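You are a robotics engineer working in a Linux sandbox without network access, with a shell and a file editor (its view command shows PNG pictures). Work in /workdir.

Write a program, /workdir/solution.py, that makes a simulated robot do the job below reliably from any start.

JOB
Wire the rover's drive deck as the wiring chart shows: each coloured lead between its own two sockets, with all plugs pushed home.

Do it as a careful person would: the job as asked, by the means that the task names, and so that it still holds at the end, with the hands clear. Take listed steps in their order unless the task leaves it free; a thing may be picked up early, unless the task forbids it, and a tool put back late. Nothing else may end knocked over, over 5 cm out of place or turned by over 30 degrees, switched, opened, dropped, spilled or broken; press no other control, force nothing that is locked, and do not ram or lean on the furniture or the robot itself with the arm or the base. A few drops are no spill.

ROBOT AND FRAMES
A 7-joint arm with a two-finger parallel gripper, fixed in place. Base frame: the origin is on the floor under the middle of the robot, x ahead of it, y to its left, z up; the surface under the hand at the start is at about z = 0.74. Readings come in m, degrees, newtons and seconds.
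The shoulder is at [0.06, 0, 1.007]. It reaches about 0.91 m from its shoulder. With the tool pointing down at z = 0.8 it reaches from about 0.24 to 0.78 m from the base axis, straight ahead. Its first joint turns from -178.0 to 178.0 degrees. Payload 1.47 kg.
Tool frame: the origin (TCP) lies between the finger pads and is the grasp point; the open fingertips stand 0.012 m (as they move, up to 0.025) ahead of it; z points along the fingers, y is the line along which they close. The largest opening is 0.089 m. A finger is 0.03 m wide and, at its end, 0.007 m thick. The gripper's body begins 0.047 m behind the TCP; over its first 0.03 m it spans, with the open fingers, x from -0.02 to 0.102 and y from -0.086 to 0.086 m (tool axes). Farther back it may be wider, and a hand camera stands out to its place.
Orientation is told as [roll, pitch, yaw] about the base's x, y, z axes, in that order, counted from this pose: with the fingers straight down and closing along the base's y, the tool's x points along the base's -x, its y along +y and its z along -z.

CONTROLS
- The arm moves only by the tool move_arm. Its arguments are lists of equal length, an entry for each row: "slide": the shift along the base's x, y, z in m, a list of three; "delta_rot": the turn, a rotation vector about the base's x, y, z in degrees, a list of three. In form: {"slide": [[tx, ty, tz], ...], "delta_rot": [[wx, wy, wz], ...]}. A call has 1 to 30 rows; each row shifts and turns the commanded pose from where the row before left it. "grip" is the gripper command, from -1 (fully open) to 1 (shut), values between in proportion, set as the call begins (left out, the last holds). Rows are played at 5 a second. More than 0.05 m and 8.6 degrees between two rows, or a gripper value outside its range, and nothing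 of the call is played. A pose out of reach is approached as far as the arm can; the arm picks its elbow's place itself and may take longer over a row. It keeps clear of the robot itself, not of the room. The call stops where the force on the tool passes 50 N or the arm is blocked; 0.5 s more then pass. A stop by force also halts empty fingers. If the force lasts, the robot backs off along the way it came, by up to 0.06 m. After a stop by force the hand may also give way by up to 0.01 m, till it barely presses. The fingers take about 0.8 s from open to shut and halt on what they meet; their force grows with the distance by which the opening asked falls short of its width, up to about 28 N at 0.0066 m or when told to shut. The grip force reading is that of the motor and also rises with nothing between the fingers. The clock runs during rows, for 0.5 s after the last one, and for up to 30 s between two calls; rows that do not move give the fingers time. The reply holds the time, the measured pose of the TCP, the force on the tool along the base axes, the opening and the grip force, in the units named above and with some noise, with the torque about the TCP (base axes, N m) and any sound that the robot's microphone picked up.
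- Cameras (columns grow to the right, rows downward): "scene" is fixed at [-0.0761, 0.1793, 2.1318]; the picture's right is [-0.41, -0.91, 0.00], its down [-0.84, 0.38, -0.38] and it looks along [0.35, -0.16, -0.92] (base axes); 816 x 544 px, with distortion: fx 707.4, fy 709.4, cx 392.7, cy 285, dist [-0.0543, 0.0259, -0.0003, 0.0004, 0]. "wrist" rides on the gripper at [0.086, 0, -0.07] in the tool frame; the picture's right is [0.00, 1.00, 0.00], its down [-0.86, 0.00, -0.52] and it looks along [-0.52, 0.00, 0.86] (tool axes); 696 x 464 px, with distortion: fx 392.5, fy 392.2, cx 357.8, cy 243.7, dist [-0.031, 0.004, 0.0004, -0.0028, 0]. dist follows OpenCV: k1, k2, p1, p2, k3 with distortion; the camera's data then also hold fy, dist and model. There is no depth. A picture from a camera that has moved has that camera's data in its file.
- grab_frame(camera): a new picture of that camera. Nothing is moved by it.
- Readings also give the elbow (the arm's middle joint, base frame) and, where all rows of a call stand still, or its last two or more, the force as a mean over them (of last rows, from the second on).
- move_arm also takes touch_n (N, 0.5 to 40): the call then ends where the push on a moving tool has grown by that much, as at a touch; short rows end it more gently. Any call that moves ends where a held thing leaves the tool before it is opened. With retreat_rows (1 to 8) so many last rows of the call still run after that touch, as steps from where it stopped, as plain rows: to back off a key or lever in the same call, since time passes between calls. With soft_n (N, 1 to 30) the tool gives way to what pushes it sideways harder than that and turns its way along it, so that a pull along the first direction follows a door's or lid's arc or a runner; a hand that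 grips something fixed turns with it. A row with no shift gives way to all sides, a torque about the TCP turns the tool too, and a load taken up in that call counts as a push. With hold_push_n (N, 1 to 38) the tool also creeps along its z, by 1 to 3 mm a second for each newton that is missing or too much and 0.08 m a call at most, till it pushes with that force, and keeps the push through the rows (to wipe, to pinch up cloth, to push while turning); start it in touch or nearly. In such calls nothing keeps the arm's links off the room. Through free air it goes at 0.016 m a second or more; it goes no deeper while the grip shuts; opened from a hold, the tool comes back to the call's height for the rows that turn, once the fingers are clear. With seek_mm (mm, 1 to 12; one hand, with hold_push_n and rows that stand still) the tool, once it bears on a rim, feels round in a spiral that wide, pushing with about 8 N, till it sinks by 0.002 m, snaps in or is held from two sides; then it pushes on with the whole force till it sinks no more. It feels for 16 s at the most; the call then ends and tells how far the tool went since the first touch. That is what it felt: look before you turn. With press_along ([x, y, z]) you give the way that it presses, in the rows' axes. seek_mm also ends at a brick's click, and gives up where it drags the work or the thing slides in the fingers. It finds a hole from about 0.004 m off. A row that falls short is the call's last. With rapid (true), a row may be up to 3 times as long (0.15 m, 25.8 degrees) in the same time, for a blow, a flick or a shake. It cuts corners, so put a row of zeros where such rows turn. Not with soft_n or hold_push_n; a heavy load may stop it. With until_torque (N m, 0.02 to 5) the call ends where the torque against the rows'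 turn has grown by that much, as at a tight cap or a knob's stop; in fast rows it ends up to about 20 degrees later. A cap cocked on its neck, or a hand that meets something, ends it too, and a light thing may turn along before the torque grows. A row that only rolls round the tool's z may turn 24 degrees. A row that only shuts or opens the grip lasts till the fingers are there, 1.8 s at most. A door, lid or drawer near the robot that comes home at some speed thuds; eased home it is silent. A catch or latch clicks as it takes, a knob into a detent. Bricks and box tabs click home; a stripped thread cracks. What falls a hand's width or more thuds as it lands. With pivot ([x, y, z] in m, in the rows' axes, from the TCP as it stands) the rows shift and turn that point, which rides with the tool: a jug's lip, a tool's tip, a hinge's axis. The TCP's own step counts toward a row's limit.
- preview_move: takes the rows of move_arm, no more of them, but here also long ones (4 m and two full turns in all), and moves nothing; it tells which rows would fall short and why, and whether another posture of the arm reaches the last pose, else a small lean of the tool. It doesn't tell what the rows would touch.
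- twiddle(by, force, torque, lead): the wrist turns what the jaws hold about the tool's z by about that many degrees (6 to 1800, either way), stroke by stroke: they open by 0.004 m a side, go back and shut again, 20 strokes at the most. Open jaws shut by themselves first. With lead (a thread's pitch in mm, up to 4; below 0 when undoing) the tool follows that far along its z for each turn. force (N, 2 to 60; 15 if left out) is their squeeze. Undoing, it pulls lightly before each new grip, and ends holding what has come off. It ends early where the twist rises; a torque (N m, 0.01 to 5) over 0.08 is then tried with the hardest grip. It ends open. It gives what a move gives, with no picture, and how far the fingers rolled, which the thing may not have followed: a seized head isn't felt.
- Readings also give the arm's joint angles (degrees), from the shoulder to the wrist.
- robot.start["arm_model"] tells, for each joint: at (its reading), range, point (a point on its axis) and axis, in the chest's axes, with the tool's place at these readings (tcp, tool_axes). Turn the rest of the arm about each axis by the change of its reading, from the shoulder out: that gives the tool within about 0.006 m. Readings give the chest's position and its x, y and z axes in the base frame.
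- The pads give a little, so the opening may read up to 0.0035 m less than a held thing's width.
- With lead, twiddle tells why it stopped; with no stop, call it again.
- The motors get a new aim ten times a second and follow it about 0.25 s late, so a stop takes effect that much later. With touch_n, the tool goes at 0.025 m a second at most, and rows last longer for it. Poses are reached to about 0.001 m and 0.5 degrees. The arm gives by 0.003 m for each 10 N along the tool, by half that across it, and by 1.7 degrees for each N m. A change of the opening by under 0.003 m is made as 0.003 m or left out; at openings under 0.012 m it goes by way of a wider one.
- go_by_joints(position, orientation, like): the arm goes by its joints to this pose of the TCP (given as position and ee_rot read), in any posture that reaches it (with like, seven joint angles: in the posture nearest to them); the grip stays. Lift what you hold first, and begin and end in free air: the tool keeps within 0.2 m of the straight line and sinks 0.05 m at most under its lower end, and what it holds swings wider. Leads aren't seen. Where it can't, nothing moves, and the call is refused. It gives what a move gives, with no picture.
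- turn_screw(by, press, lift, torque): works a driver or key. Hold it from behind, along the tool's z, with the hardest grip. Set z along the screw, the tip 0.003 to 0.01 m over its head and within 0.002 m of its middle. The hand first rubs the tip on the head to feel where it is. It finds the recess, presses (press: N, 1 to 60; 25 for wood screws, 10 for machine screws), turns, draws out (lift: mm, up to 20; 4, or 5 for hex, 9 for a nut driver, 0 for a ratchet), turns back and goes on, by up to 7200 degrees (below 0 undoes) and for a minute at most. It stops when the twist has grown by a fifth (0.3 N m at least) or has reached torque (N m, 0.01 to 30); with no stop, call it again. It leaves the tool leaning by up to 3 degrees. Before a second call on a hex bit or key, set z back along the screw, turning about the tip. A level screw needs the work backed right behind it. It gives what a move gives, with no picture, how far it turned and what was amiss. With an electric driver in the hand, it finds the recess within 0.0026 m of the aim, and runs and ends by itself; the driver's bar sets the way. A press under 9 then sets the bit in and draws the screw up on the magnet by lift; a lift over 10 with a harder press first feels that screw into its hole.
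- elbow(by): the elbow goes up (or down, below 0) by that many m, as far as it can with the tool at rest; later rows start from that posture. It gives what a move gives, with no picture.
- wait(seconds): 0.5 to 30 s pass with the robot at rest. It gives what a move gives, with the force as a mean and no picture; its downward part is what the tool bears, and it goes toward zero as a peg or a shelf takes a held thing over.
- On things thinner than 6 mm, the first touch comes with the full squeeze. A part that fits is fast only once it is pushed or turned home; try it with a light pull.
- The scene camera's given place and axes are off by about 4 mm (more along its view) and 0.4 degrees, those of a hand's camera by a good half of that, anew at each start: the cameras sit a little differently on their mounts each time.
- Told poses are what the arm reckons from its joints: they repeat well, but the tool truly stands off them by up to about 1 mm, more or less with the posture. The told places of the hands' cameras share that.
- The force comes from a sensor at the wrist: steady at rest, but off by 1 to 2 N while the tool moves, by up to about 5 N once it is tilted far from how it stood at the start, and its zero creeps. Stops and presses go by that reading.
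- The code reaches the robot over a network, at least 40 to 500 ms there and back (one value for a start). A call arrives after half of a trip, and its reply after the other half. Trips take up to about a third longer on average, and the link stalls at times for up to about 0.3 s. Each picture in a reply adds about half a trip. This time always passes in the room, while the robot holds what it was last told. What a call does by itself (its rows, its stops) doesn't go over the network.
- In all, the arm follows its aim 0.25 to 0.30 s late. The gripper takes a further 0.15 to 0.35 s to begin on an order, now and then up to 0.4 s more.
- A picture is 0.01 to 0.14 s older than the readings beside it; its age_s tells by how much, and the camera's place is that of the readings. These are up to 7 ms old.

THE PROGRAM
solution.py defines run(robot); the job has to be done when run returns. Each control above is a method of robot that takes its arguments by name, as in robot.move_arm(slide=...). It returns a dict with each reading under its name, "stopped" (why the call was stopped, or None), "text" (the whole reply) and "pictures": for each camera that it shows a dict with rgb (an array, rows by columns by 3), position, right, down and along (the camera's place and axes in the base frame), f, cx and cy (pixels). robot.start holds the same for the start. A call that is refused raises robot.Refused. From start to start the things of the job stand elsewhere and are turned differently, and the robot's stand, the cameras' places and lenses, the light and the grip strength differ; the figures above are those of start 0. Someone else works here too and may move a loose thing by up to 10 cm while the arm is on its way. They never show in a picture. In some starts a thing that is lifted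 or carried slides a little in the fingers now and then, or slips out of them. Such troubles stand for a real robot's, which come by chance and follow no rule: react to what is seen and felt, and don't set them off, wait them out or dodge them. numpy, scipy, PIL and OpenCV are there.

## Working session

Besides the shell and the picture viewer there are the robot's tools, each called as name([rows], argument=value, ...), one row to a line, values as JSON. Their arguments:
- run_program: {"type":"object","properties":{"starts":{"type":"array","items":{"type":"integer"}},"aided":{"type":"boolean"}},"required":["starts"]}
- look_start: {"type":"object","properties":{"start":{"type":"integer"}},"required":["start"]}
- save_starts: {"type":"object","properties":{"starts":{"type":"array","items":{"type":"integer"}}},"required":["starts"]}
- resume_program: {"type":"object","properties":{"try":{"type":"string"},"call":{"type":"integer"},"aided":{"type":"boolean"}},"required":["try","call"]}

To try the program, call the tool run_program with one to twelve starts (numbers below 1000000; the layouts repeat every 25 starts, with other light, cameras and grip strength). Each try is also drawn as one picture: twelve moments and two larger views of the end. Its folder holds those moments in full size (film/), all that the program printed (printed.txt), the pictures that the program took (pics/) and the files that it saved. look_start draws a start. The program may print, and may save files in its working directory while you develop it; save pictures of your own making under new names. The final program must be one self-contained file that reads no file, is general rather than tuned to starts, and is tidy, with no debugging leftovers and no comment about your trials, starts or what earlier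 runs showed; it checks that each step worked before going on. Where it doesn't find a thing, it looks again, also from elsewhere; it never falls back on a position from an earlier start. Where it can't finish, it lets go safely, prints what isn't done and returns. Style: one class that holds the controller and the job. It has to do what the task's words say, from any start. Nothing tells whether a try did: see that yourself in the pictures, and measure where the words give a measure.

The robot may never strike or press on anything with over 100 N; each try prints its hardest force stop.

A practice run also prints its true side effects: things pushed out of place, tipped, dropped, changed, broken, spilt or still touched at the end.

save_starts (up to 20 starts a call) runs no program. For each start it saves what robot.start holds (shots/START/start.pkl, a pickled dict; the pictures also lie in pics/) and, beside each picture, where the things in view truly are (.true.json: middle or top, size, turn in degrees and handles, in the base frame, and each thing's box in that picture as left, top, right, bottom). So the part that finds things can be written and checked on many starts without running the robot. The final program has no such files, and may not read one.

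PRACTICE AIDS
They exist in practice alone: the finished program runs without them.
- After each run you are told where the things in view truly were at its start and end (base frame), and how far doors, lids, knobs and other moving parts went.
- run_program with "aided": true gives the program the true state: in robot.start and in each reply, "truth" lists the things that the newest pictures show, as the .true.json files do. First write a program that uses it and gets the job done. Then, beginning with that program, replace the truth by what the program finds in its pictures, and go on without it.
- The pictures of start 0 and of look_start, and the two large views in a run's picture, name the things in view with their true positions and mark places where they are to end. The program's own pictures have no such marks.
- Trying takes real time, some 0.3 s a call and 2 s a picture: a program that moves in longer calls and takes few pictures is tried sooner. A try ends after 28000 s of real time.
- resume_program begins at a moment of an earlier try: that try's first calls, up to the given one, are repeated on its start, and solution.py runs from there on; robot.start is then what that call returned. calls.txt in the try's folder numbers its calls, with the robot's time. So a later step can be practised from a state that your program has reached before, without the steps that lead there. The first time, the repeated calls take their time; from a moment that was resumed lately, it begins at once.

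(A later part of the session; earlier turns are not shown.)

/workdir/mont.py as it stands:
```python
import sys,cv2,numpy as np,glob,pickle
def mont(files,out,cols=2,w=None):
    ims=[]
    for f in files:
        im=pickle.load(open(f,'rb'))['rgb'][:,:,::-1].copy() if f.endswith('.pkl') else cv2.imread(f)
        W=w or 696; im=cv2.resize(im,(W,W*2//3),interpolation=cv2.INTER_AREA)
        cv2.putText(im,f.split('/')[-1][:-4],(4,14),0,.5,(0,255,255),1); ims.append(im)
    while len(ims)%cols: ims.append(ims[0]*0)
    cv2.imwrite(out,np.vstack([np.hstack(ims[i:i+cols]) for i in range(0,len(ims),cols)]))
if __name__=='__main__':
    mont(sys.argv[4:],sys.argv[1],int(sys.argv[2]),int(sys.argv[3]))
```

```bash
cd /workdir && cat src/e_run.py m1.py m2.py build.sh ed.py show.py sumup.py
```

```text
    # The job

    def survey(self):
        """Finds the deck, reads the chart, and notes on which side of the deck each lead lies."""
        self.find_deck()
        self.read_chart()
        self.gauge_deck()
        shots = {side: self.overview(side) for side in (-1, 1)}
        for colour in COLOURS:
            self.expected[colour] = max(shots, key=lambda side: self.plugs_in(shots[side], colour)[1])

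    def order(self):
        """The leads from the ends of the hub inwards, so that no cord comes to lie over an empty socket of the hub."""
        return sorted(self.plan, key=lambda colour: (abs(HUB[self.plan[colour][0]][1]) < .05,
                                                     -abs(OUTER[self.plan[colour][1]][1])))

    def open_ends(self, colour):
        return [name for name in self.plan[colour] if name not in self.seated]

    def wire_end(self, colour):
        """Plugs in one more end of a lead; if its free end can't be had, the other comes out and is set in afresh."""
        if self.held and self.held.tries >= 2:
            self.put_back()
        if not self.held:
            self.misses[colour] += 1
            if self.misses[colour] % 3 == 0 and self.anchor(colour):
                self.unplug(self.anchor(colour))
            else:
                self.take(colour)
            if self.held.angle > STEEPEST:
                self.put_back()
                self.take(colour)
            self.misses[colour] = 0
        self.held.tries += 1
        name, anchor = self.open_ends(colour)[0], self.anchor(colour)
        if anchor:
            self.bring_second(name, anchor)
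        else:
            self.bring_first(name)
        self.plug_in(name)

    def wire(self, colour, left):
        """Plugs in a lead until only so many ends are left, trying again in other ways where something goes wrong."""
        setbacks = 0
        while len(self.open_ends(colour)) > left and setbacks < 6:
            try:
                self.wire_end(colour)
            except (Trouble, self.robot.Refused) as trouble:
                self.troubles[colour] = trouble
                setbacks += 1
        self.free_hand()
        if self.heard['pop'] > self.pops:
            self.check_seats()

    def free_hand(self):
        try:
            if self.held:
                self.put_back()
        except (Trouble, self.robot.Refused):
            self.let_go()

    def check_seats(self):
        """Looks at the deck from three sides, and forgets the plugs whose sockets show empty."""
        self.pops = self.heard['pop']
        for yaw in (-70, 0, 70):
            self.unwind(drawn_in(*self.viewpoint(self.deck, .4, yaw, 25)))
            shot = self.look()
            for name in list(self.seated):
                if socket_empty(shot, self.socket(name), self.seated[name]):
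                    del self.seated[name]

    def run(self):
        try:
            self.survey()
        except (Trouble, self.robot.Refused) as trouble:
            print(f'Nothing is wired: {trouble}.')
            return
        for _ in range(3):
            for colour in self.order():
                self.wire(colour, left=1)
            for colour in reversed(self.order()):
                self.wire(colour, left=0)
            self.check_seats()
            if len(self.seated) == len(SOCKETS):
                break
        for colour in self.plan:
            for name in self.open_ends(colour):
                print(f'The {colour} lead is not in socket {name}: {self.troubles.get(colour, "it came out again")}.')


def run(robot):
    Wiring(robot).run()
def run(robot):
    w = Dev(Spy(robot))
    try: w.run()
    except Exception: log(traceback.format_exc()); print('CRASH')
    log('deck', w.deck, w.skew, w.mount, w.chart, w.heard)
    print(len(w.seated), w.heard)
def restore(robot, f):
    w = Dev(Spy(robot)); q = pickle.load(open('/workdir/runs/' + f, 'rb'))
    w.mount, w.white, w.deck, w.skew, w.chart, w.seated = [q[k] for k in ('mount', 'white', 'deck', 'skew', 'chart', 'seated')]; w.found_deck = True
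    w.held = SimpleNamespace(**q['held']) if q['held'] else None
    w.plan = {'red': ('1', 'BATTERY'), 'orange': ('6', 'RR'), 'yellow': ('2', 'LM'), 'green': ('5', 'LR'), 'blue': ('3', 'RF'), 'purple': ('7', 'RM'), 'pink': ('8', 'RADIO'), 'white': ('4', 'LF')}
    return w
def run(robot):
    w = restore(robot, '018_start0/q034.pkl'); w.held.tip[1] = 0; w.held.tip[0] += .0007
    _, yaw, tilt = w.pose
    mouth = w.socket('2'); log(mouth)
    for off in [(0, 0), (.002, 0), (0, -.003), (-.003, .002), (.003, .003), (0, .0055), (-.007, 0)]:
        log('offset', off)
        landing = w.carrying(mouth + (*off, .003), yaw, tilt)
        w.fly(raised(landing, .008), landing, step=.02)
        w.press(9, [STILL] * 3, seek_mm=7)
        log(w.state['text'].replace('\n', '|')[-330:])
        w.look()
        log('tip', (w.tcp + w.axes @ w.held.tip - mouth) * 1000)
        w.press(2, [STILL] * 4, soft_n=1)
        w.fly(raised(w.pose, .015))
    landing = w.carrying(mouth + (.002, .002, .003), yaw, tilt)
    w.fly(raised(landing, .008), landing, step=.02)
    try: w.press(30, [STILL] * 3, seek_mm=7, soft_n=1)
    except robot.Refused as e:
        log('refused', e); w.press(30, [STILL] * 3, seek_mm=7)
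    log(w.state['text'].replace('\n', '|')[-330:]); w.look()
    w.press(2, [STILL] * 4, soft_n=1)
    for i in range(14):
        w.play([UP * .001, STILL, STILL])
    w.look()
#!/bin/bash
# build.sh [main file]: with a main file builds the development version, without it the final one
cd /workdir
if [ -n "$1" ]; then cat src/[a-e]_*.py devtail.py $1 > solution.py; else cat src/[a-e]_*.py > solution.py; fi
python3 -m py_compile solution.py && wc -l solution.py
import re
def sub(f, a, b):
    f = 'src/' + f if '/' not in f and not f.startswith('dev') else f
    s = open(f).read(); assert s.count(a) == 1, (f, a, s.count(a)); open(f, 'w').write(s.replace(a, b))
def meth(f, name, new):
    f = 'src/' + f
    s = open(f).read()
    m = re.search(r'\n    def %s\(self.*?(?=\n\n    def |\n\n    # |\n\n    @|\n\n\ndef |\n*\Z)' % name, s, re.S); assert m, name
    open(f, 'w').write(s[:m.start()] + '\n' + new.strip('\n') + s[m.end():])
A, B, C, D, E = 'a_geo.py', 'b_see.py', 'c_arm.py', 'd_job.py', 'e_run.py'
import sys,re
# show.py run [from [to]] : compact log
f=sys.argv[1]; a=int(sys.argv[2]) if len(sys.argv)>2 else 0; b=int(sys.argv[3]) if len(sys.argv)>3 else 10**9
n=0
for l in open(f'/workdir/runs/{f}/log.txt'):
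    m=re.match(r'  (\d+) t',l)
    if m: n=int(m.group(1))
    if re.match(r'  File|    [a-z ~^]{2}|Trace|During|$',l) and not l.startswith('     pv'): continue
    if a<=n<=b: print(re.sub(r'(?<=[ \[-])0\.(?=\d)','.',l.rstrip()).replace(', ',' ').replace(' J','')[:210])
import sys,re,glob
for d in sorted(sum((glob.glob(f'/workdir/runs/{r}*') for r in sys.argv[1:]),[])):
    out=[];cur=None;n=0;pic=0;t=0
    for l in open(d+'/log.txt'):
        m=re.match(r'  (\d+) t(\d+)',l)
        if m: n=int(m.group(1)); t=m.group(2)
        m=re.match(r'   pic (\d+)',l)
        if m: pic=int(m.group(1))
        if l.startswith('wire_end ['): cur=[l.split()[1][1:4],f'c{n}']; out.append(cur)
        elif cur is None: continue
        elif l.startswith('plug_in ['): cur.append('>'+l.split()[1][1:-1])
        elif l.startswith('swivel ['): cur.append('sw'+l.split()[1][1:].split('.')[0])
        elif ' !! ' in l and not l.startswith('wire_end'): cur.append(f"!!{l.split()[0]}:{l.split('!! ')[1].strip()[4:]}(c{n},p{pic})")
        elif 'heard' in l: cur.append(re.search(r'heard: (\w+)',l).group(1)+('' if 'seek=' in l else f'(c{n})'))
        elif 'stopped in' in l and 'sank' not in l: cur.append(('touch' if 'touc=' in l else 'STOP')+f'(c{n})')
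        elif 'out of reach' in l and m is None and l.startswith('  '): cur.append(f'short(c{n})')
        elif re.match(r'(put_back|unplug|feel_tip|check_seats|stir|rock_home) \[',l): cur.append(l.split()[0])
        elif 'Error' in l: cur.append(l.strip())
    print('==',d.split('/')[-1],'t',t); print(' | '.join(' '.join(c) for c in out))
```

```bash
cd /workdir && cat devtail.py && python3 sumup.py 021
```

```text
# ---- development wrapper ----
import pickle, time, os, traceback, functools
np.set_printoptions(precision=4, suppress=True, linewidth=220)
LOG = open('log.txt', 'w')
def log(*a): print(*a, file=LOG, flush=True)
def short(v):
    if isinstance(v, SimpleNamespace): return 'shot' if hasattr(v, 'rgb') else short(vars(v))
    if isinstance(v, dict): return '{' + ' '.join(f'{k}:{short(x)}' for k, x in v.items()) + '}'
    if isinstance(v, (list, tuple, np.ndarray)): return '[' + ' '.join(short(x) for x in list(v)[:8]) + ']'
    if isinstance(v, (float, np.floating)): return f'{v:.4f}' if abs(v) < 1.5 else f'{v:.1f}'
    return str(v)
class Spy:
    def __init__(s, robot): s.r = robot; s.start = robot.start; s.Refused = robot.Refused; s.n = 0; s.t = 0; s.pic = None; s.aided = 'truth' in robot.start
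    def __getattr__(s, name):
        def call(**k):
            s.n += 1
            r = getattr(s.r, name)(**k)
            s.truth = r.get('truth')
            if name in ('grab_frame', 'preview_move') and 'heard' in r['text']: log('   between calls', [l for l in r['text'].split('\n') if 'heard' in l])
            if name == 'grab_frame': s.pic = r['pictures'][k['camera']]
            elif name == 'preview_move':
                if 'short' in r['text']: log('     pv', r['text'][:150])
            else:
                s.t = r['t']
                R = Rotation.from_euler('xyz', r['ee_rot'], degrees=True).as_matrix() @ tool_axes(180, 0)
                extra = [l for l in r['text'].split('\n') if not l.startswith(('joints allow', 'stops so far')) and l.split(':')[0] not in ('t','position','ee_rot','force','moment','opening','grip_force','joint angles','elbow','chest position','chest axes','mean force','mean moment')]
                opts = ' '.join(f'{a[:4]}={short(b)}' for a, b in k.items() if a in ('grip', 'hold_push_n', 'soft_n', 'seek_mm', 'touch_n'))
                log(f"  {s.n} t{r['t']:.0f} {name[:2]}{len(k.get('slide', ''))} {opts}", short(r['position']), short(tool_angles(R).round(1) + 0.), 'F', r['force'], 'M', r['moment'], r['opening'], r['grip_force'], 'J', np.round(r['joint angles']).astype(int).tolist() if len(k.get('slide', 'x' * 20)) > 12 else '', ' '.join(extra)[:200])
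            return r
        return call
class Dev(Wiring):
    shots = 0
    def look(self):
        shot = super().look(); self.shots += 1
        T = self.robot.truth or []
        q = dict(self.robot.pic); q.update(tcp=self.tcp, R=self.axes, truth=T, opening=self.state['opening'], mount=self.mount, white=self.white, deck=self.deck, skew=self.skew, chart=self.chart, seated=dict(self.seated), seats=dict(self.seats), laid=dict(self.laid), expected=dict(self.expected), held=vars(self.held).copy() if self.held else None, call=self.robot.n)
        q['rgb'] = None; cv2.imwrite(f'q{self.shots:03d}.png', self.robot.pic['rgb'][..., ::-1]); pickle.dump(q, open(f'q{self.shots:03d}.pkl', 'wb'))
        extra = ''
        if self.held:
            P = [x for x in T if x['name'] == self.held.colour + ' plug' and np.linalg.norm(np.array(x['centre']) - self.tcp) < .07]
            mid = self.held.tip - (PINS[self.held.colour][0] - .001) * in_tool(self.held.angle); way = self.axes @ in_tool(self.held.angle)
            extra = f"believed {(mid * 1000).round(1)} a{self.held.angle:.0f} off-vertical {np.degrees(np.arccos(-way[2])):.0f}"
            for x in P[:1]: extra += f" | true {((np.array(x['centre']) - self.tcp) @ self.axes * 1000).round(1)} off-vertical {x['tilt']} at {x['centre']}"
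        log('   pic', self.shots, extra)
        return shot
    def peek(self, what):
        if self.robot.aided: log('   peek', what); self.look()
    def press(self, force, slides, turns=None, **options):
        r = super().press(force, slides, turns, **options)
        return r
    def plug_in(self, name):
        self.snaps0 = self.heard['snap']; return super().plug_in(name)
    def stir(self, *a):
        self.peek('before stir'); super().stir(*a)
    def feel_tip(self, level):
        super().feel_tip(level); self.peek('after feel')
    def relocate(self, shots, colour, plug):
        t = time.process_time(); fit, ok = super().relocate(shots, colour, plug); t = time.process_time() - t
        P = [x for x in self.robot.truth or [] if x['name'] == colour + ' plug' and np.linalg.norm(np.array(x['centre']) - fit[:3]) < .04]
        log('   refit', ok, short(fit), f'{t:.1f}s', *[f"err {((fit[:3] - .001 * plug_axes(fit)[:, 0] - x['centre']) * 1000).round(1)} yaw {wrap(2 * (fit[3] - x['yaw'] - 90)) / 2:.0f} true dip {90 - x['tilt']}" for x in P])
        return fit, ok
def traced(name):
    inner = getattr(Dev, name)
    def call(self, *a, **k):
        if name not in QUIET: log(f'{name}', short(a), f'call {self.robot.n}')
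        try: r = inner(self, *a, **k)
        except Trouble as e: log(f'{name} !! {e}'); raise
        if r is not None: log(f' {name} ->', short(r[:4] if name in ('entries', 'lay_ways') else r))
        return r
    setattr(Dev, name, call)
QUIET = ('lay_ways', 'find_plugs')
for name in QUIET + ('wire_end', 'take', 'bring_first', 'bring_second', 'plug_in', 'swivel', 'put_back', 'unplug', 'check_seats', 'feel_tip', 'rock_home', 'stir', 'disentangle', 'set_in'):
    if hasattr(Dev, name): traced(name)
START = int(os.getcwd().split('start')[-1].split('_')[0]) if 'start' in os.getcwd() else -1
== 021_start1 t 811
red c18 >1 snap | pin c45 >8 snap | whi c71 >4 snap | gre c97 >5 rock_home snap(c120) | blu c124 >3 snap | ora c150 !!bring_first:socket is out of reach(c165,p32) | ora c165 !!bring_first:socket is out of reach(c165,p32) | ora c165 put_back >6 snap(c639) | yel c643 >2 snap | pur c669 >7 sw13 rock_home snap(c695) | pur c699 >RM snap | yel c723 >LM snap | ora c747 >RR snap | blu c771 >RF snap | gre c795 >LR snap(c815) | whi c820 >LF snap short(c850) touch(c852) touch(c854) touch(c855) touch(c856) touch(c858) touch(c860) | pin c862 >RADIO snap | red c886 >BATTERY snap check_seats
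== 021_start14 t 952
red c18 >1 snap(c43) | pin c47 >8 snap | whi c73 >4 feel_tip touch(c106) rock_home snap(c114) | gre c118 >5 snap | blu c144 >3 snap | ora c170 touch(c182) !!take:fingers did not close on the plug(c184,p33) | ora c184 touch(c197) !!take:fingers did not close on the plug(c199,p36) | ora c199 touch(c212) !!take:fingers did not close on the plug(c214,p39) | ora c214 touch(c227) !!take:fingers did not close on the plug(c229,p42) | ora c229 touch(c242) !!take:fingers did not close on the plug(c244,p45) | ora c244 touch(c257) !!take:fingers did not close on the plug(c259,p48) | yel c259 >2 snap | pur c286 >7 sw14 feel_tip snap | pur c328 >RM snap | yel c353 >LM snap | ora c377 !!take:plug is out of reach(c382,p67) | ora c382 !!take:fingers did not close on the plug(c398,p70) | ora c398 !!take:plug is out of reach(c404,p72) | ora c404 touch(c418) !!take:fingers did not close on the plug(c420,p75) | ora c420 !!take:plug is out of reach(c426,p77) | ora c426 >6 sw14 rock_home snap(c454) | ora c459 >RR snap | blu c483 >RF snap | gre c507 >LR snap | whi c531 >LF snap | pin c555 >RADIO snap | red c579 >BATTERY snap(c599) check_seats
== 021_start16 t 812
red c18 >1 rock_home snap(c43) | pin c47 >8 snap | whi c74 >4 snap | gre c100 >5 snap | blu c126 >3 snap | ora c152 >6 snap | yel c178 >2 sw18 rock_home snap(c204) | pur c208 >7 sw14 snap(c233) | pur c237 >RM snap | yel c261 >LM snap | ora c285 >RR snap | blu c309 >RF snap | gre c333 >LR snap | whi c357 >LF snap | pin c381 >RADIO snap | red c405 >BATTERY snap check_seats
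== 021_start2 t 1158
red c18 >1 snap | pin c46 >8 snap | whi c73 >4 snap | gre c99 >5 snap | blu c125 >3 snap | ora c151 >6 feel_tip rock_home snap(c187) | yel c191 >2 snap | pur c217 >7 sw14 feel_tip rock_home snap(c256) | pur c260 >RM snap touch(c283) touch(c285) touch(c287) touch(c289) touch(c290) touch(c291) touch(c293) STOP(c295) STOP(c296) | yel c296 touch(c297) touch(c298) touch(c299) touch(c300) touch(c301) touch(c302) touch(c303) touch(c304) touch(c305) touch(c306) touch(c307) touch(c308) STOP(c309) STOP(c310) touch(c313) touch(c314) touch(c315) touch(c316) touch(c317) touch(c318) touch(c319) touch(c320) touch(c321) touch(c322) touch(c323) touch(c324) STOP(c325) STOP(c326) pop(c327) >LM snap check_seats | ora c358 >RR snap | blu c383 >RF snap | gre c407 touch(c418) !!take:fingers did not close on the plug(c420,p68) | gre c420 touch(c433) !!take:fingers did not close on the plug(c435,p71) | gre c435 unplug pop(c441) >5 snap | gre c455 >LR sw14 rock_home snap(c478) | whi c483 >LF snap | pin c507 >RADIO snap | red c531 >BATTERY snap check_seats | pur c561 !!take:plug is out of reach(c570,p95) | pur c570 !!take:plug is out of reach(c585,p101) | pur c585 unplug pop(c591) >7 feel_tip rock_home snap(c618) touch(c622) touch(c623) touch(c624) touch(c625) touch(c626) touch(c627) touch(c628) touch(c629) touch(c630) touch(c631) | pur c633 !!take:plug is out of reach(c637,p105) | pur c637 >RM sw14 STOP(c661) rock_home snap(c664) check_seats
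== 021_start3 t 805
red c18 >1 snap | pin c46 >8 snap | whi c72 >4 snap | gre c98 >5 snap | blu c124 >3 snap | ora c150 >6 snap | yel c176 >2 snap | pur c202 >7 sw14 rock_home snap(c228) | pur c232 >RM snap | yel c256 >LM snap | ora c280 >RR snap | blu c304 >RF feel_tip snap | gre c340 >LR snap | whi c364 >LF sw13 snap touch(c393) touch(c395) touch(c397) touch(c398) touch(c399) touch(c401) touch(c403) | pin c405 >RADIO snap | red c429 >BATTERY snap check_seats
== 021_start5 t 1264
red c18 >1 snap | pin c45 >8 snap | whi c71 touch(c84) !!take:fingers did not close on the plug(c86,p20) | whi c86 >4 snap | gre c113 >5 snap | blu c139 >3 snap | ora c165 >6 snap | yel c190 >2 snap | pur c216 >7 sw14 rock_home snap(c244) | pur c248 >RM snap touch(c271) touch(c273) touch(c275) touch(c277) touch(c278) touch(c279) touch(c281) STOP(c283) STOP(c284) | yel c284 touch(c285) touch(c286) touch(c287) touch(c288) touch(c289) touch(c290) touch(c291) touch(c292) touch(c293) touch(c295) touch(c296) STOP(c297) STOP(c298) pop(c299) touch(c301) touch(c303) touch(c304) touch(c305) >LM snap(c330) check_seats | ora c340 >RR snap | blu c365 >RF snap | gre c389 >LR snap | whi c413 >LF snap | pin c437 >RADIO snap | red c461 >BATTERY snap check_seats | pur c490 !!take:plug is out of reach(c499,p88) | pur c499 !!take:plug is out of reach(c510,p92) | pur c510 unplug pop(c516) >7 rock_home snap(c526) touch(c530) | pur c533 >RM rock_home snap(c558) touch(c562) touch(c563) touch(c564) touch(c565) touch(c566) touch(c567) touch(c568) touch(c569) pop(c570) check_seats check_seats | pur c582 !!take:plug is not where it was(c593,p110) | pur c593 !!take:plug is not where it was(c605,p115) | pur c605 unplug pop(c612) >7 rock_home snap(c622) | pur c627 !!take:plug is out of reach(c637,p121) | pur c637 !!take:plug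 is out of reach(c649,p126) | pur c649 unplug pop(c655) >7 rock_home snap(c665) | pur c670 !!take:plug is out of reach(c680,p132) | pur c680 !!take:plug is out of reach(c692,p137) check_seats
== 021_start6 t 870
red c18 >1 snap | pin c45 >8 rock_home snap(c69) | whi c73 >4 sw14 snap(c102) | gre c106 >5 snap | blu c132 >3 sw14 snap(c160) | ora c164 >6 snap | yel c190 >2 snap | pur c216 >7 sw14 snap | pur c246 >RM snap | yel c270 >LM snap | ora c294 >RR snap | blu c318 >RF snap | gre c342 touch(c353) !!take:fingers did not close on the plug(c355,p61) | gre c355 touch(c367) !!take:fingers did not close on the plug(c369,p64) | gre c369 unplug pop(c375) >5 snap | gre c389 >LR snap | whi c413 >LF sw14 rock_home snap(c436) touch(c440) touch(c442) touch(c444) touch(c446) touch(c448) touch(c450) | pin c452 >RADIO snap | red c476 >BATTERY snap check_seats
== 021_start8 t 787
red c18 >1 snap | pin c46 >8 sw13 rock_home snap(c73) | whi c77 >4 snap | gre c103 >5 snap | blu c129 >3 snap | ora c155 >6 snap | yel c181 >2 snap | pur c207 >7 sw13 rock_home snap(c233) | pur c237 >RM snap | yel c261 >LM snap | ora c285 >RR rock_home snap(c309) | blu c314 >RF snap | gre c338 !!take:fingers did not close on the plug(c351,p60) | gre c351 >LR feel_tip snap | whi c388 >LF snap(c408) | pin c413 >RADIO snap | red c437 >BATTERY snap check_seats
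```

```bash
cd /workdir && python3 show.py 021_start2 262 330; ls runs/021_start2 runs/021_start2/film | head -40
```

```text
  264 t458 mo10 grip=0.4151 [.3856 -.3794 .9130] [-123.0 42.1] F [.5 -.4 -.2] M [.03 .07 -.07] .0259 .0
   pic 46
   refit True [.2774 -.3268 .7515 236.9 13.3 -7.4] .2s
  267 t460 mo5 grip=0.4089 [.2907 -.3059 .8429] [-123.0 46.5] F [.6 -.6 -.2] M [.07 .07 -.1] .0259 .2
   pic 47
   refit True [.2767 -.3271 .7498 238.5 9.8 -.0828] .4s
  270 t461 mo3 grip=0.4151 [.2883 -.3088 .7996] [-121.5 50.7] F [.7 -.6 -.5] M [.03 .1 -.11] .0259 .1
  271 t463 mo3 touc=8 [.2845 -.3137 .7714] [-121.5 50.1] F [.8 -.4 -.1] M [.05 .08 -.11] .0259 .1
  272 t465 mo1 grip=1.0000 [.2846 -.3137 .7715] [-121.5 50.1] F [1.1 -.4 -.4] M [.03 .12 -.14] .016 27.5
  273 t466 mo2  [.2844 -.3143 .8115] [-121.5 50.1] F [.6 -.6 -.8] M [.0 .1 -.1] .016 28.0
bring_second [RM 7] call 273
  275 t469 mo14  [.2969 -.1226 .8618] [-129.0 -26.2] F [.3 1.2 .5] M [-.18 .07 -.01] .016 27.4 [-20 -34 -27 166 16 47 75]
plug_in [RM] call 275
   pic 48 believed [-6.1  0.  26.7] a30 off-vertical 4
set_in [[.3075 -.1115 .7726] -129.0 -26.2] call 276
  277 t470 mo2  [.2982 -.1242 .8349] [-128.9 -25.7] F [.5 .9 .2] M [-.14 .09 .01] .016 28.2
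  278 t472 mo2 touc=6 [.2977 -.1235 .8200] [-128.8 -26.2] F [.3 .8 .3] M [-.13 .06 .0] .016 28.0
  279 t479 mo3 hold=28 seek=6 soft=1 [.2948 -.1277 .8046] [-128.1 -35.1] F [-.4 .8 1.9] M [-.14 .02 .0] .016 27.6  the tool went since the first touch: [-.0032 -.0039 -.0103] heard: snap stopped in row 3: it sa
 set_in -> True
  280 t480 mo4 hold=2 soft=1 [.2949 -.1278 .8045] [-128.1 -35.2] F [-.7 1.4 3.7] M [-.09 .03 .01] .016 28.0
  281 t481 mo1 grip=0.4151 [.2949 -.1278 .8046] [-128.1 -34.7] F [.0 .9 .8] M [-.16 .05 -.02] .0259 .0
  282 t483 mo3  [.2947 -.1273 .8395] [-128.1 -34.7] F [.4 .8 .3] M [-.12 .07 .01] .0259 .0
disentangle [] call 282
  283 t485 mo4 touc=4 [.2948 -.1271 .8849] [-128.2 -34.7] F [.6 .9 -.4] M [-.12 .1 .02] .0259 .0  stopped in row 2: the force on the tool changed by as much as was asked; the commanded pose now lies on the row'
  284 t488 mo3 touc=4 [.3198 -.0962 .8695] [-128.2 -34.7] F [-.1 1.0 .3] M [-.15 .02 -.03] .0259 .1
  285 t490 mo3 touc=4 [.3200 -.0961 .8924] [-128.2 -34.7] F [.5 .6 -1.7] M [-.13 .11 -.02] .0259 .1  stopped in row 1: the force on the tool changed by as much as was asked; the commanded pose now lies on the r
  286 t493 mo3 touc=4 [.3442 -.0648 .8774] [-128.2 -34.7] F [-.1 -.2 -1.1] M [-.12 .1 -.04] .0259 .2
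  287 t494 mo3 touc=4 [.3438 -.0652 .8818] [-128.3 -34.7] F [-.1 -.5 -2.2] M [-.11 .13 -.05] .0259 .1  stopped in row 1: the force on the tool changed by as much as was asked; the commanded pose now lies on the
  288 t498 mo3 touc=4 [.3754 -.0897 .8670] [-128.2 -34.7] F [-1.0 1.2 -.4] M [-.17 .03 -.03] .0256 .1
  289 t499 mo3 touc=4 [.3748 -.0897 .8769] [-128.2 -34.8] F [-1.9 1.1 -1.6] M [-.19 .05 -.04] .0256 .0  stopped in row 1: the force on the tool changed by as much as was asked; the commanded pose now lies on th
  290 t503 mo4 touc=4 [.3174 -.0434 .8614] [-128.1 -34.8] F [.4 -.5 -1.0] M [-.08 .04 -.05] .0259 .4  stopped in row 4: the force on the tool changed by as much as was asked; the commanded pose now lies on the 
  291 t505 mo3 touc=4 [.3175 -.0445 .8657] [-128.3 -34.8] F [1.2 -1.6 -2.7] M [-.02 .12 -.03] .0264 1.7  stopped in row 1: the force on the tool changed by as much as was asked; the commanded pose now lies on t
  292 t508 mo4 touc=4 [.2801 -.0901 .8507] [-128.2 -34.8] F [1.1 .9 -.2] M [-.1 .08 .02] .0259 .7
  293 t510 mo3 touc=4 [.2805 -.0897 .8569] [-128.1 -34.8] F [1.8 1.0 -1.2] M [-.11 .11 .02] .0259 .4  stopped in row 1: the force on the tool changed by as much as was asked; the commanded pose now lies on the 
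  294 t514 mo4 touc=4 [.3293 -.0277 .8421] [-128.3 -34.9] F [-.3 -1.7 -1.8] M [.02 .04 -.03] .0259 .4
  295 t518 mo30  [.3242 -.0343 .8606] [-129.6 -36.5] F [-.3 -3.0 -5.1] M [.08 .06 -.08] .0264 1.0 [-11 -37 -23 172 34 45 75] stopped in row 10: the force on the tool passed its limit at 55 N (the readings are f
  296 t520 mo6  [.3189 -.0402 .8674] [-130.7 -37.0] F [.9 -4.1 -7.9] M [.16 .21 -.07] .0336 1.2  stopped in row 3: the force on the tool passed its limit at 67 N (the readings are from after the stop); the comm
wire_end [yellow] call 296
take [yellow] call 296
disentangle [] call 296
  297 t521 mo3 touc=4 [.3195 -.0414 .8665] [-130.5 -37.0] F [.5 -1.7 -3.7] M [.02 .14 -.03] .0333 .4  stopped in row 1: the force on the tool changed by as much as was asked; the commanded pose now lies on the 
  298 t523 mo3 touc=4 [.3330 -.0247 .8514] [-130.5 -36.8] F [-.2 -1.4 -1.2] M [-.07 .09 -.08] .0333 .4  stopped in row 2: the force on the tool changed by as much as was asked; the commanded pose now lies on th
  299 t524 mo3 touc=4 [.3326 -.0249 .8536] [-130.6 -36.9] F [-.4 -2.4 -2.7] M [-.02 .09 -.11] .0333 1.0  stopped in row 1: the force on the tool changed by as much as was asked; the commanded pose now lies on t
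  300 t526 mo3 touc=4 [.3414 -.0158 .8379] [-130.6 -36.8] F [-.6 -1.3 -.6] M [-.07 .06 -.06] .0333 .3  stopped in row 2: the force on the tool changed by as much as was asked; the commanded pose now lies on the
  301 t527 mo4 touc=4 [.3410 -.0167 .8425] [-130.8 -36.9] F [-1.3 -3.2 -2.3] M [.04 .03 -.08] .0333 .5  stopped in row 1: the force on the tool changed by as much as was asked; the commanded pose now lies on th
  302 t529 mo3 touc=4 [.3557 -.0280 .8420] [-130.4 -36.8] F [-2.3 .8 .2] M [-.07 .05 -.04] .0328 .0  stopped in row 2: the force on the tool changed by as much as was asked; the commanded pose now lies on the r
  303 t531 mo4 touc=4 [.3554 -.0288 .8495] [-130.9 -37.0] F [-1.7 -1.4 -1.1] M [-.03 .02 -.07] .0333 .3  stopped in row 1: the force on the tool changed by as much as was asked; the commanded pose now lies on t
  304 t532 mo4 touc=4 [.3572 -.0292 .8462] [-130.5 -36.7] F [-.8 -.2 1.5] M [-.12 -.04 -.07] .0333 .1  stopped in row 1: the force on the tool changed by as much as was asked; the commanded pose now lies on the
  305 t533 mo3 touc=4 [.3549 -.0277 .8487] [-130.6 -36.9] F [-1.6 -1.1 -1.4] M [-.07 .04 -.09] .0333 .1  stopped in row 1: the force on the tool changed by as much as was asked; the commanded pose now lies on t
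  306 t534 mo4 touc=4 [.3570 -.0292 .8455] [-130.5 -36.9] F [-.6 .1 2.1] M [-.1 -.08 -.06] .0333 .2  stopped in row 1: the force on the tool changed by as much as was asked; the commanded pose now lies on the r
  307 t535 mo3 touc=4 [.3550 -.0281 .8483] [-130.6 -36.9] F [-1.4 -.6 -1.0] M [-.11 .04 -.1] .0333 .0  stopped in row 1: the force on the tool changed by as much as was asked; the commanded pose now lies on the
  308 t537 mo4 touc=4 [.3571 -.0292 .8443] [-130.5 -36.9] F [.3 .8 2.5] M [-.14 -.02 -.04] .0333 .0  stopped in row 1: the force on the tool changed by as much as was asked; the commanded pose now lies on the r
  309 t540 mo30  [.3440 -.0352 .8680] [-132.5 -37.8] F [-.6 -2.3 -3.9] M [-.01 .15 -.09] .0333 .7 [-9 -34 -23 170 39 43 76] stopped in row 12: the force on the tool passed its limit at 59 N (the readings are fr
  310 t542 mo5  [.3363 -.0409 .8739] [-133.7 -37.6] F [.8 -3.2 -6.0] M [.12 .24 -.08] .0336 1.1  stopped in row 3: the force on the tool passed its limit at 62 N (the readings are from after the stop); the comm
  311 t544 go0  [.3423 -.0416 .8721] [-122.2 -38.0] F [-3.0 -11.2 -15.6] M [.5 .39 -.31] .0347 .4 [-9 -31 -25 167 36 47 66] stopped: the force on the tool passed its limit at 74 N (the readings are from after t
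   pic 49
disentangle [] call 312
  313 t545 mo3 touc=4 [.3400 -.0421 .8705] [-122.5 -38.0] F [-1.0 -4.2 -7.3] M [.15 .21 -.17] .0381 .7  stopped in row 1: the force on the tool changed by as much as was asked; the commanded pose now lies on th
  314 t547 mo3 touc=4 [.3458 -.0328 .8566] [-122.1 -37.5] F [-.5 -.6 -1.4] M [-.05 .05 -.07] .0381 .3  stopped in row 2: the force on the tool changed by as much as was asked; the commanded pose now lies on the
  315 t548 mo3 touc=4 [.3460 -.0331 .8583] [-122.3 -37.6] F [-1.0 -1.3 -2.3] M [-.04 .07 -.1] .0381 .0  stopped in row 1: the force on the tool changed by as much as was asked; the commanded pose now lies on th
  316 t550 mo3 touc=4 [.3519 -.0243 .8437] [-122.0 -37.8] F [-.9 -.9 -.4] M [-.09 .03 -.07] .0381 .5  stopped in row 2: the force on the tool changed by as much as was asked; the commanded pose now lies on the 
  317 t551 mo3 touc=4 [.3512 -.0249 .8474] [-122.1 -37.9] F [-1.4 -1.7 -1.5] M [-.06 .06 -.11] .0381 .8  stopped in row 1: the force on the tool changed by as much as was asked; the commanded pose now lies on t
  318 t552 mo3 touc=4 [.3524 -.0249 .8426] [-122.0 -38.0] F [-.7 .0 2.2] M [-.15 .05 -.04] .0381 .0  stopped in row 1: the force on the tool changed by as much as was asked; the commanded pose now lies on the r
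  319 t553 mo4 touc=4 [.3506 -.0244 .8466] [-122.2 -38.1] F [-.9 -1.6 -1.2] M [-.05 .08 -.08] .0381 .1  stopped in row 1: the force on the tool changed by as much as was asked; the commanded pose now lies on th
  320 t555 mo4 touc=4 [.3521 -.0251 .8422] [-122.3 -37.6] F [-.9 -.3 1.3] M [-.13 .05 -.05] .0376 .1  stopped in row 1: the force on the tool changed by as much as was asked; the commanded pose now lies on the 
  321 t556 mo4 touc=4 [.3507 -.0243 .8463] [-122.3 -37.8] F [-.9 -1.8 -1.4] M [-.03 .09 -.08] .0381 .5  stopped in row 1: the force on the tool changed by as much as was asked; the commanded pose now lies on th
  322 t557 mo4 touc=4 [.3519 -.0246 .8417] [-122.3 -37.6] F [-1.1 -.3 .9] M [-.09 .06 -.05] .0376 .1  stopped in row 1: the force on the tool changed by as much as was asked; the commanded pose now lies on the 
  323 t558 mo4 touc=4 [.3519 -.0243 .8463] [-122.4 -37.8] F [-1.4 -1.7 -1.5] M [-.05 .04 -.12] .0381 .2  stopped in row 1: the force on the tool changed by as much as was asked; the commanded pose now lies on t
  324 t560 mo4 touc=4 [.3524 -.0251 .8417] [-122.2 -37.6] F [-1.1 -.4 2.8] M [-.17 .04 -.05] .0376 .1  stopped in row 1: the force on the tool changed by as much as was asked; the commanded pose now lies on the
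  325 t563 mo30  [.3416 -.0334 .8676] [-124.4 -38.9] F [-.3 -2.3 -3.6] M [-.03 .17 -.14] .0381 .8 [-9 -29 -24 166 38 49 68] stopped in row 12: the force on the tool passed its limit at 59 N (the readings are fr
  326 t565 mo6  [.3335 -.0401 .8756] [-125.8 -39.3] F [.7 -3.6 -6.7] M [.14 .25 -.13] .0397 .9  stopped in row 3: the force on the tool passed its limit at 80 N (the readings are from after the stop); the comma
  327 t568 go0  [.4350 -.3705 1.1700] [-89.8 17.6] F [.2 .2 -.3] M [-.03 .03 -.01] .0392 .1 [-30 2 -9 85 -14 82 52] heard: pop
   pic 50
  329 t571 go0  [.4235 -.0660 1.0720] [50.0 24.9] F [.3 1.0 .5] M [-.16 .06 -.01] .0392 .1 [-25 -29 0 131 25 72 -81]
   pic 51
 find_plugs -> [[[.4789 .1242 .7484 54.7 -.0035 -.0021]] shot]
runs/021_start2:
calls.txt
film
film.png
log.txt
pics
printed.txt
q001.pkl
q001.png
q002.pkl
q002.png
q003.pkl
q003.png
q004.pkl
q004.png
q005.pkl
q005.png
q006.pkl
q006.png
q007.pkl
q007.png
q008.pkl
q008.png
q009.pkl
q009.png
q010.pkl
q010.png
q011.pkl
q011.png
q012.pkl
q012.png
q013.pkl
q013.png
q014.pkl
q014.png
q015.pkl
q015.png
q016.pkl
q016.png
q017.pkl
```

```bash
cd /workdir && python3 mont.py v/a.png 2 696 runs/021_start2/q048.png runs/021_start2/q049.png runs/021_start5/q048.png runs/021_start5/q049.png; ls runs/021_start2/film; python3 show.py 021_start5 262 300 | cut -c1-170
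```

```text
00_0s.png
01_43s.png
02_87s.png
03_118s.png
04_172s.png
05_249s.png
06_367s.png
07_521s.png
08_726s.png
09_853s.png
10_999s.png
11_1158s.png
  263 t433 mo13  [.3960 -.0203 .8605] [-136.6 -25.8] F [-.3 .6 -.5] M [-.08 -.01 -.04] .016 28.1 [-4 -24 -8 164 38 29 94]
plug_in [RM] call 263
   pic 48 believed [-5.5  0.  26.2] a30 off-vertical 4
set_in [[.4082 -.0106 .7720] -136.6 -25.8] call 264
  265 t434 mo2  [.3978 -.0217 .8347] [-136.6 -26.3] F [-.4 .5 -.4] M [-.07 -.03 -.05] .016 27.8
  266 t436 mo2 touc=6 [.3981 -.0199 .8189] [-136.6 -25.8] F [-.3 .4 -.3] M [-.07 -.01 -.03] .016 28.0
  267 t445 mo3 hold=28 seek=6 soft=1 [.3945 -.0242 .8041] [-136.9 -34.6] F [-.4 .4 .4] M [-.09 -.01 -.07] .016 27.9  the tool went since the first touch: [-.0039 -.0041 -
 set_in -> True
  268 t446 mo4 hold=2 soft=1 [.3945 -.0242 .8041] [-136.8 -34.6] F [-.2 .6 .2] M [-.09 -.02 -.04] .016 27.6
  269 t447 mo1 grip=0.4151 [.3945 -.0242 .8041] [-136.8 -34.6] F [-.1 .8 -.3] M [-.1 .01 -.05] .0259 .2
  270 t449 mo3  [.3937 -.0246 .8390] [-136.8 -34.6] F [-.4 .9 -.4] M [-.1 -.03 -.08] .0259 .0
disentangle [] call 270
  271 t451 mo4 touc=4 [.3944 -.0239 .8827] [-136.8 -34.7] F [-.3 .8 -.4] M [-.08 -.03 -.07] .0259 .0  stopped in row 2: the force on the tool changed by as much as was as
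  272 t454 mo3 touc=4 [.4233 .0040 .8675] [-136.8 -34.6] F [-.7 .7 -.3] M [-.1 -.06 -.08] .0259 .0
  273 t456 mo3 touc=4 [.4238 .0027 .8905] [-136.8 -34.7] F [-.2 .5 -1.9] M [-.06 -.01 -.07] .0259 .1  stopped in row 2: the force on the tool changed by as much as was as
  274 t459 mo3 touc=4 [.4529 .0307 .8748] [-136.8 -34.6] F [-.7 -.1 -1.0] M [-.05 -.01 -.07] .0259 .1
  275 t461 mo3 touc=4 [.4526 .0301 .8822] [-137.1 -34.6] F [-.8 -.8 -3.3] M [.0 .04 -.09] .0259 .0  stopped in row 1: the force on the tool changed by as much as was aske
  276 t464 mo3 touc=4 [.4796 .0009 .8672] [-137.1 -34.6] F [-.9 .9 -.5] M [-.1 -.03 -.08] .0259 .0
  277 t465 mo3 touc=4 [.4781 .0024 .8786] [-136.6 -34.6] F [-2.5 .5 -2.9] M [-.05 -.05 -.11] .0256 .0  stopped in row 1: the force on the tool changed by as much as was a
  278 t470 mo4 touc=4 [.4253 .0585 .8631] [-136.8 -34.7] F [.7 -1.4 -2.2] M [.0 .05 -.07] .0265 .8  stopped in row 4: the force on the tool changed by as much as was aske
  279 t471 mo3 touc=4 [.4257 .0570 .8696] [-136.8 -34.7] F [.8 -2.3 -3.9] M [.06 .05 -.08] .0265 1.0  stopped in row 1: the force on the tool changed by as much as was as
  280 t475 mo4 touc=4 [.3818 .0175 .8548] [-136.8 -34.7] F [.1 .6 -.5] M [-.06 -.03 -.04] .0259 .2
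  281 t477 mo3 touc=4 [.3817 .0177 .8684] [-136.7 -34.7] F [.7 .3 -1.6] M [-.02 -.02 -.03] .0259 .4  stopped in row 1: the force on the tool changed by as much as was ask
  282 t481 mo4 touc=4 [.4393 .0716 .8522] [-136.9 -34.7] F [-.9 -1.8 -2.3] M [.02 -.03 -.08] .0259 .7
  283 t486 mo30  [.4162 .0580 .8743] [-138.7 -32.0] F [1.1 -3.2 -5.0] M [.14 .08 -.07] .0311 1.5 [4 -22 -2 162 55 29 96] stopped in row 16: the force on the tool passed i
  284 t488 mo5  [.4017 .0489 .8774] [-139.6 -29.2] F [2.6 -3.0 -7.0] M [.18 .12 -.02] .0356 2.2  stopped in row 3: the force on the tool passed its limit at 60 N (the rea
wire_end [yellow] call 284
take [yellow] call 284
disentangle [] call 284
  285 t489 mo3 touc=4 [.4022 .0487 .8770] [-139.6 -29.2] F [2.0 -2.2 -5.0] M [.09 .13 -.03] .0353 1.8  stopped in row 1: the force on the tool changed by as much as was a
  286 t491 mo3 touc=4 [.4229 .0665 .8622] [-139.6 -29.0] F [-.4 -1.7 -2.4] M [.03 .01 -.05] .0353 .9  stopped in row 2: the force on the tool changed by as much as was as
  287 t493 mo3 touc=4 [.4223 .0649 .8646] [-139.7 -29.1] F [-.3 -2.4 -3.7] M [.06 .02 -.04] .0353 .7  stopped in row 1: the force on the tool changed by as much as was as
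  288 t495 mo3 touc=4 [.4393 .0791 .8491] [-139.6 -29.2] F [-.6 -1.6 -1.5] M [.02 .04 -.05] .0353 .7  stopped in row 2: the force on the tool changed by as much as was as
  289 t496 mo3 touc=4 [.4383 .0783 .8522] [-139.7 -29.2] F [-1.1 -2.8 -2.8] M [.06 .0 -.08] .0353 1.0  stopped in row 1: the force on the tool changed by as much as was a
  290 t499 mo3 touc=4 [.4525 .0643 .8378] [-139.1 -29.0] F [-1.3 1.6 1.1] M [-.04 -.02 .0] .0347 .0  stopped in row 2: the force on the tool changed by as much as was ask
  291 t501 mo4 touc=4 [.4518 .0630 .8619] [-139.6 -29.0] F [-1.6 -1.0 -2.1] M [.03 -.01 -.06] .0347 .9  stopped in row 2: the force on the tool changed by as much as was 
  292 t503 mo4 touc=4 [.4351 .0820 .8460] [-139.7 -28.9] F [-.3 -2.1 -1.7] M [.04 .01 -.07] .0353 .7  stopped in row 2: the force on the tool changed by as much as was as
  293 t504 mo3 touc=4 [.4356 .0810 .8498] [-139.8 -29.1] F [-.4 -3.7 -2.7] M [.12 .02 -.09] .0353 1.3  stopped in row 1: the force on the tool changed by as much as was a
  294 t508 mo4 touc=4 [.3903 .0450 .8351] [-139.4 -29.1] F [.8 .5 -.7] M [-.05 .03 .01] .0347 .3
  295 t511 mo4 touc=4 [.3909 .0448 .8682] [-139.4 -29.1] F [.7 -.4 -2.0] M [.01 .01 .0] .0353 .0  stopped in row 2: the force on the tool changed by as much as was asked;
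  296 t514 mo4 touc=4 [.4221 .0716 .8527] [-139.5 -29.1] F [-.6 -1.5 -2.1] M [.0 -.02 -.05] .0353 .4  stopped in row 3: the force on the tool changed by as much as was as
  297 t518 mo30  [.3975 .0567 .8712] [-140.7 -26.7] F [1.2 -3.0 -6.7] M [.15 -.03 .03] .0389 2.0 [-2 -26 6 165 47 30 107] stopped in row 16: the force on the tool passed 
  298 t520 mo5  [.3867 .0481 .8737] [-141.2 -24.2] F [3.1 -2.9 -8.7] M [.26 .06 .09] .0419 1.4  stopped in row 3: the force on the tool passed its limit at 63 N (the read
  299 t522 go0  [.3994 .0695 .8725] [-117.0 -23.7] F [.7 -2.3 -1.7] M [.02 .07 -.06] .0445 .0 [-5 -22 9 159 41 38 89] heard: pop stopped: the force on the tool passed its
   pic 49
disentangle [] call 300
```

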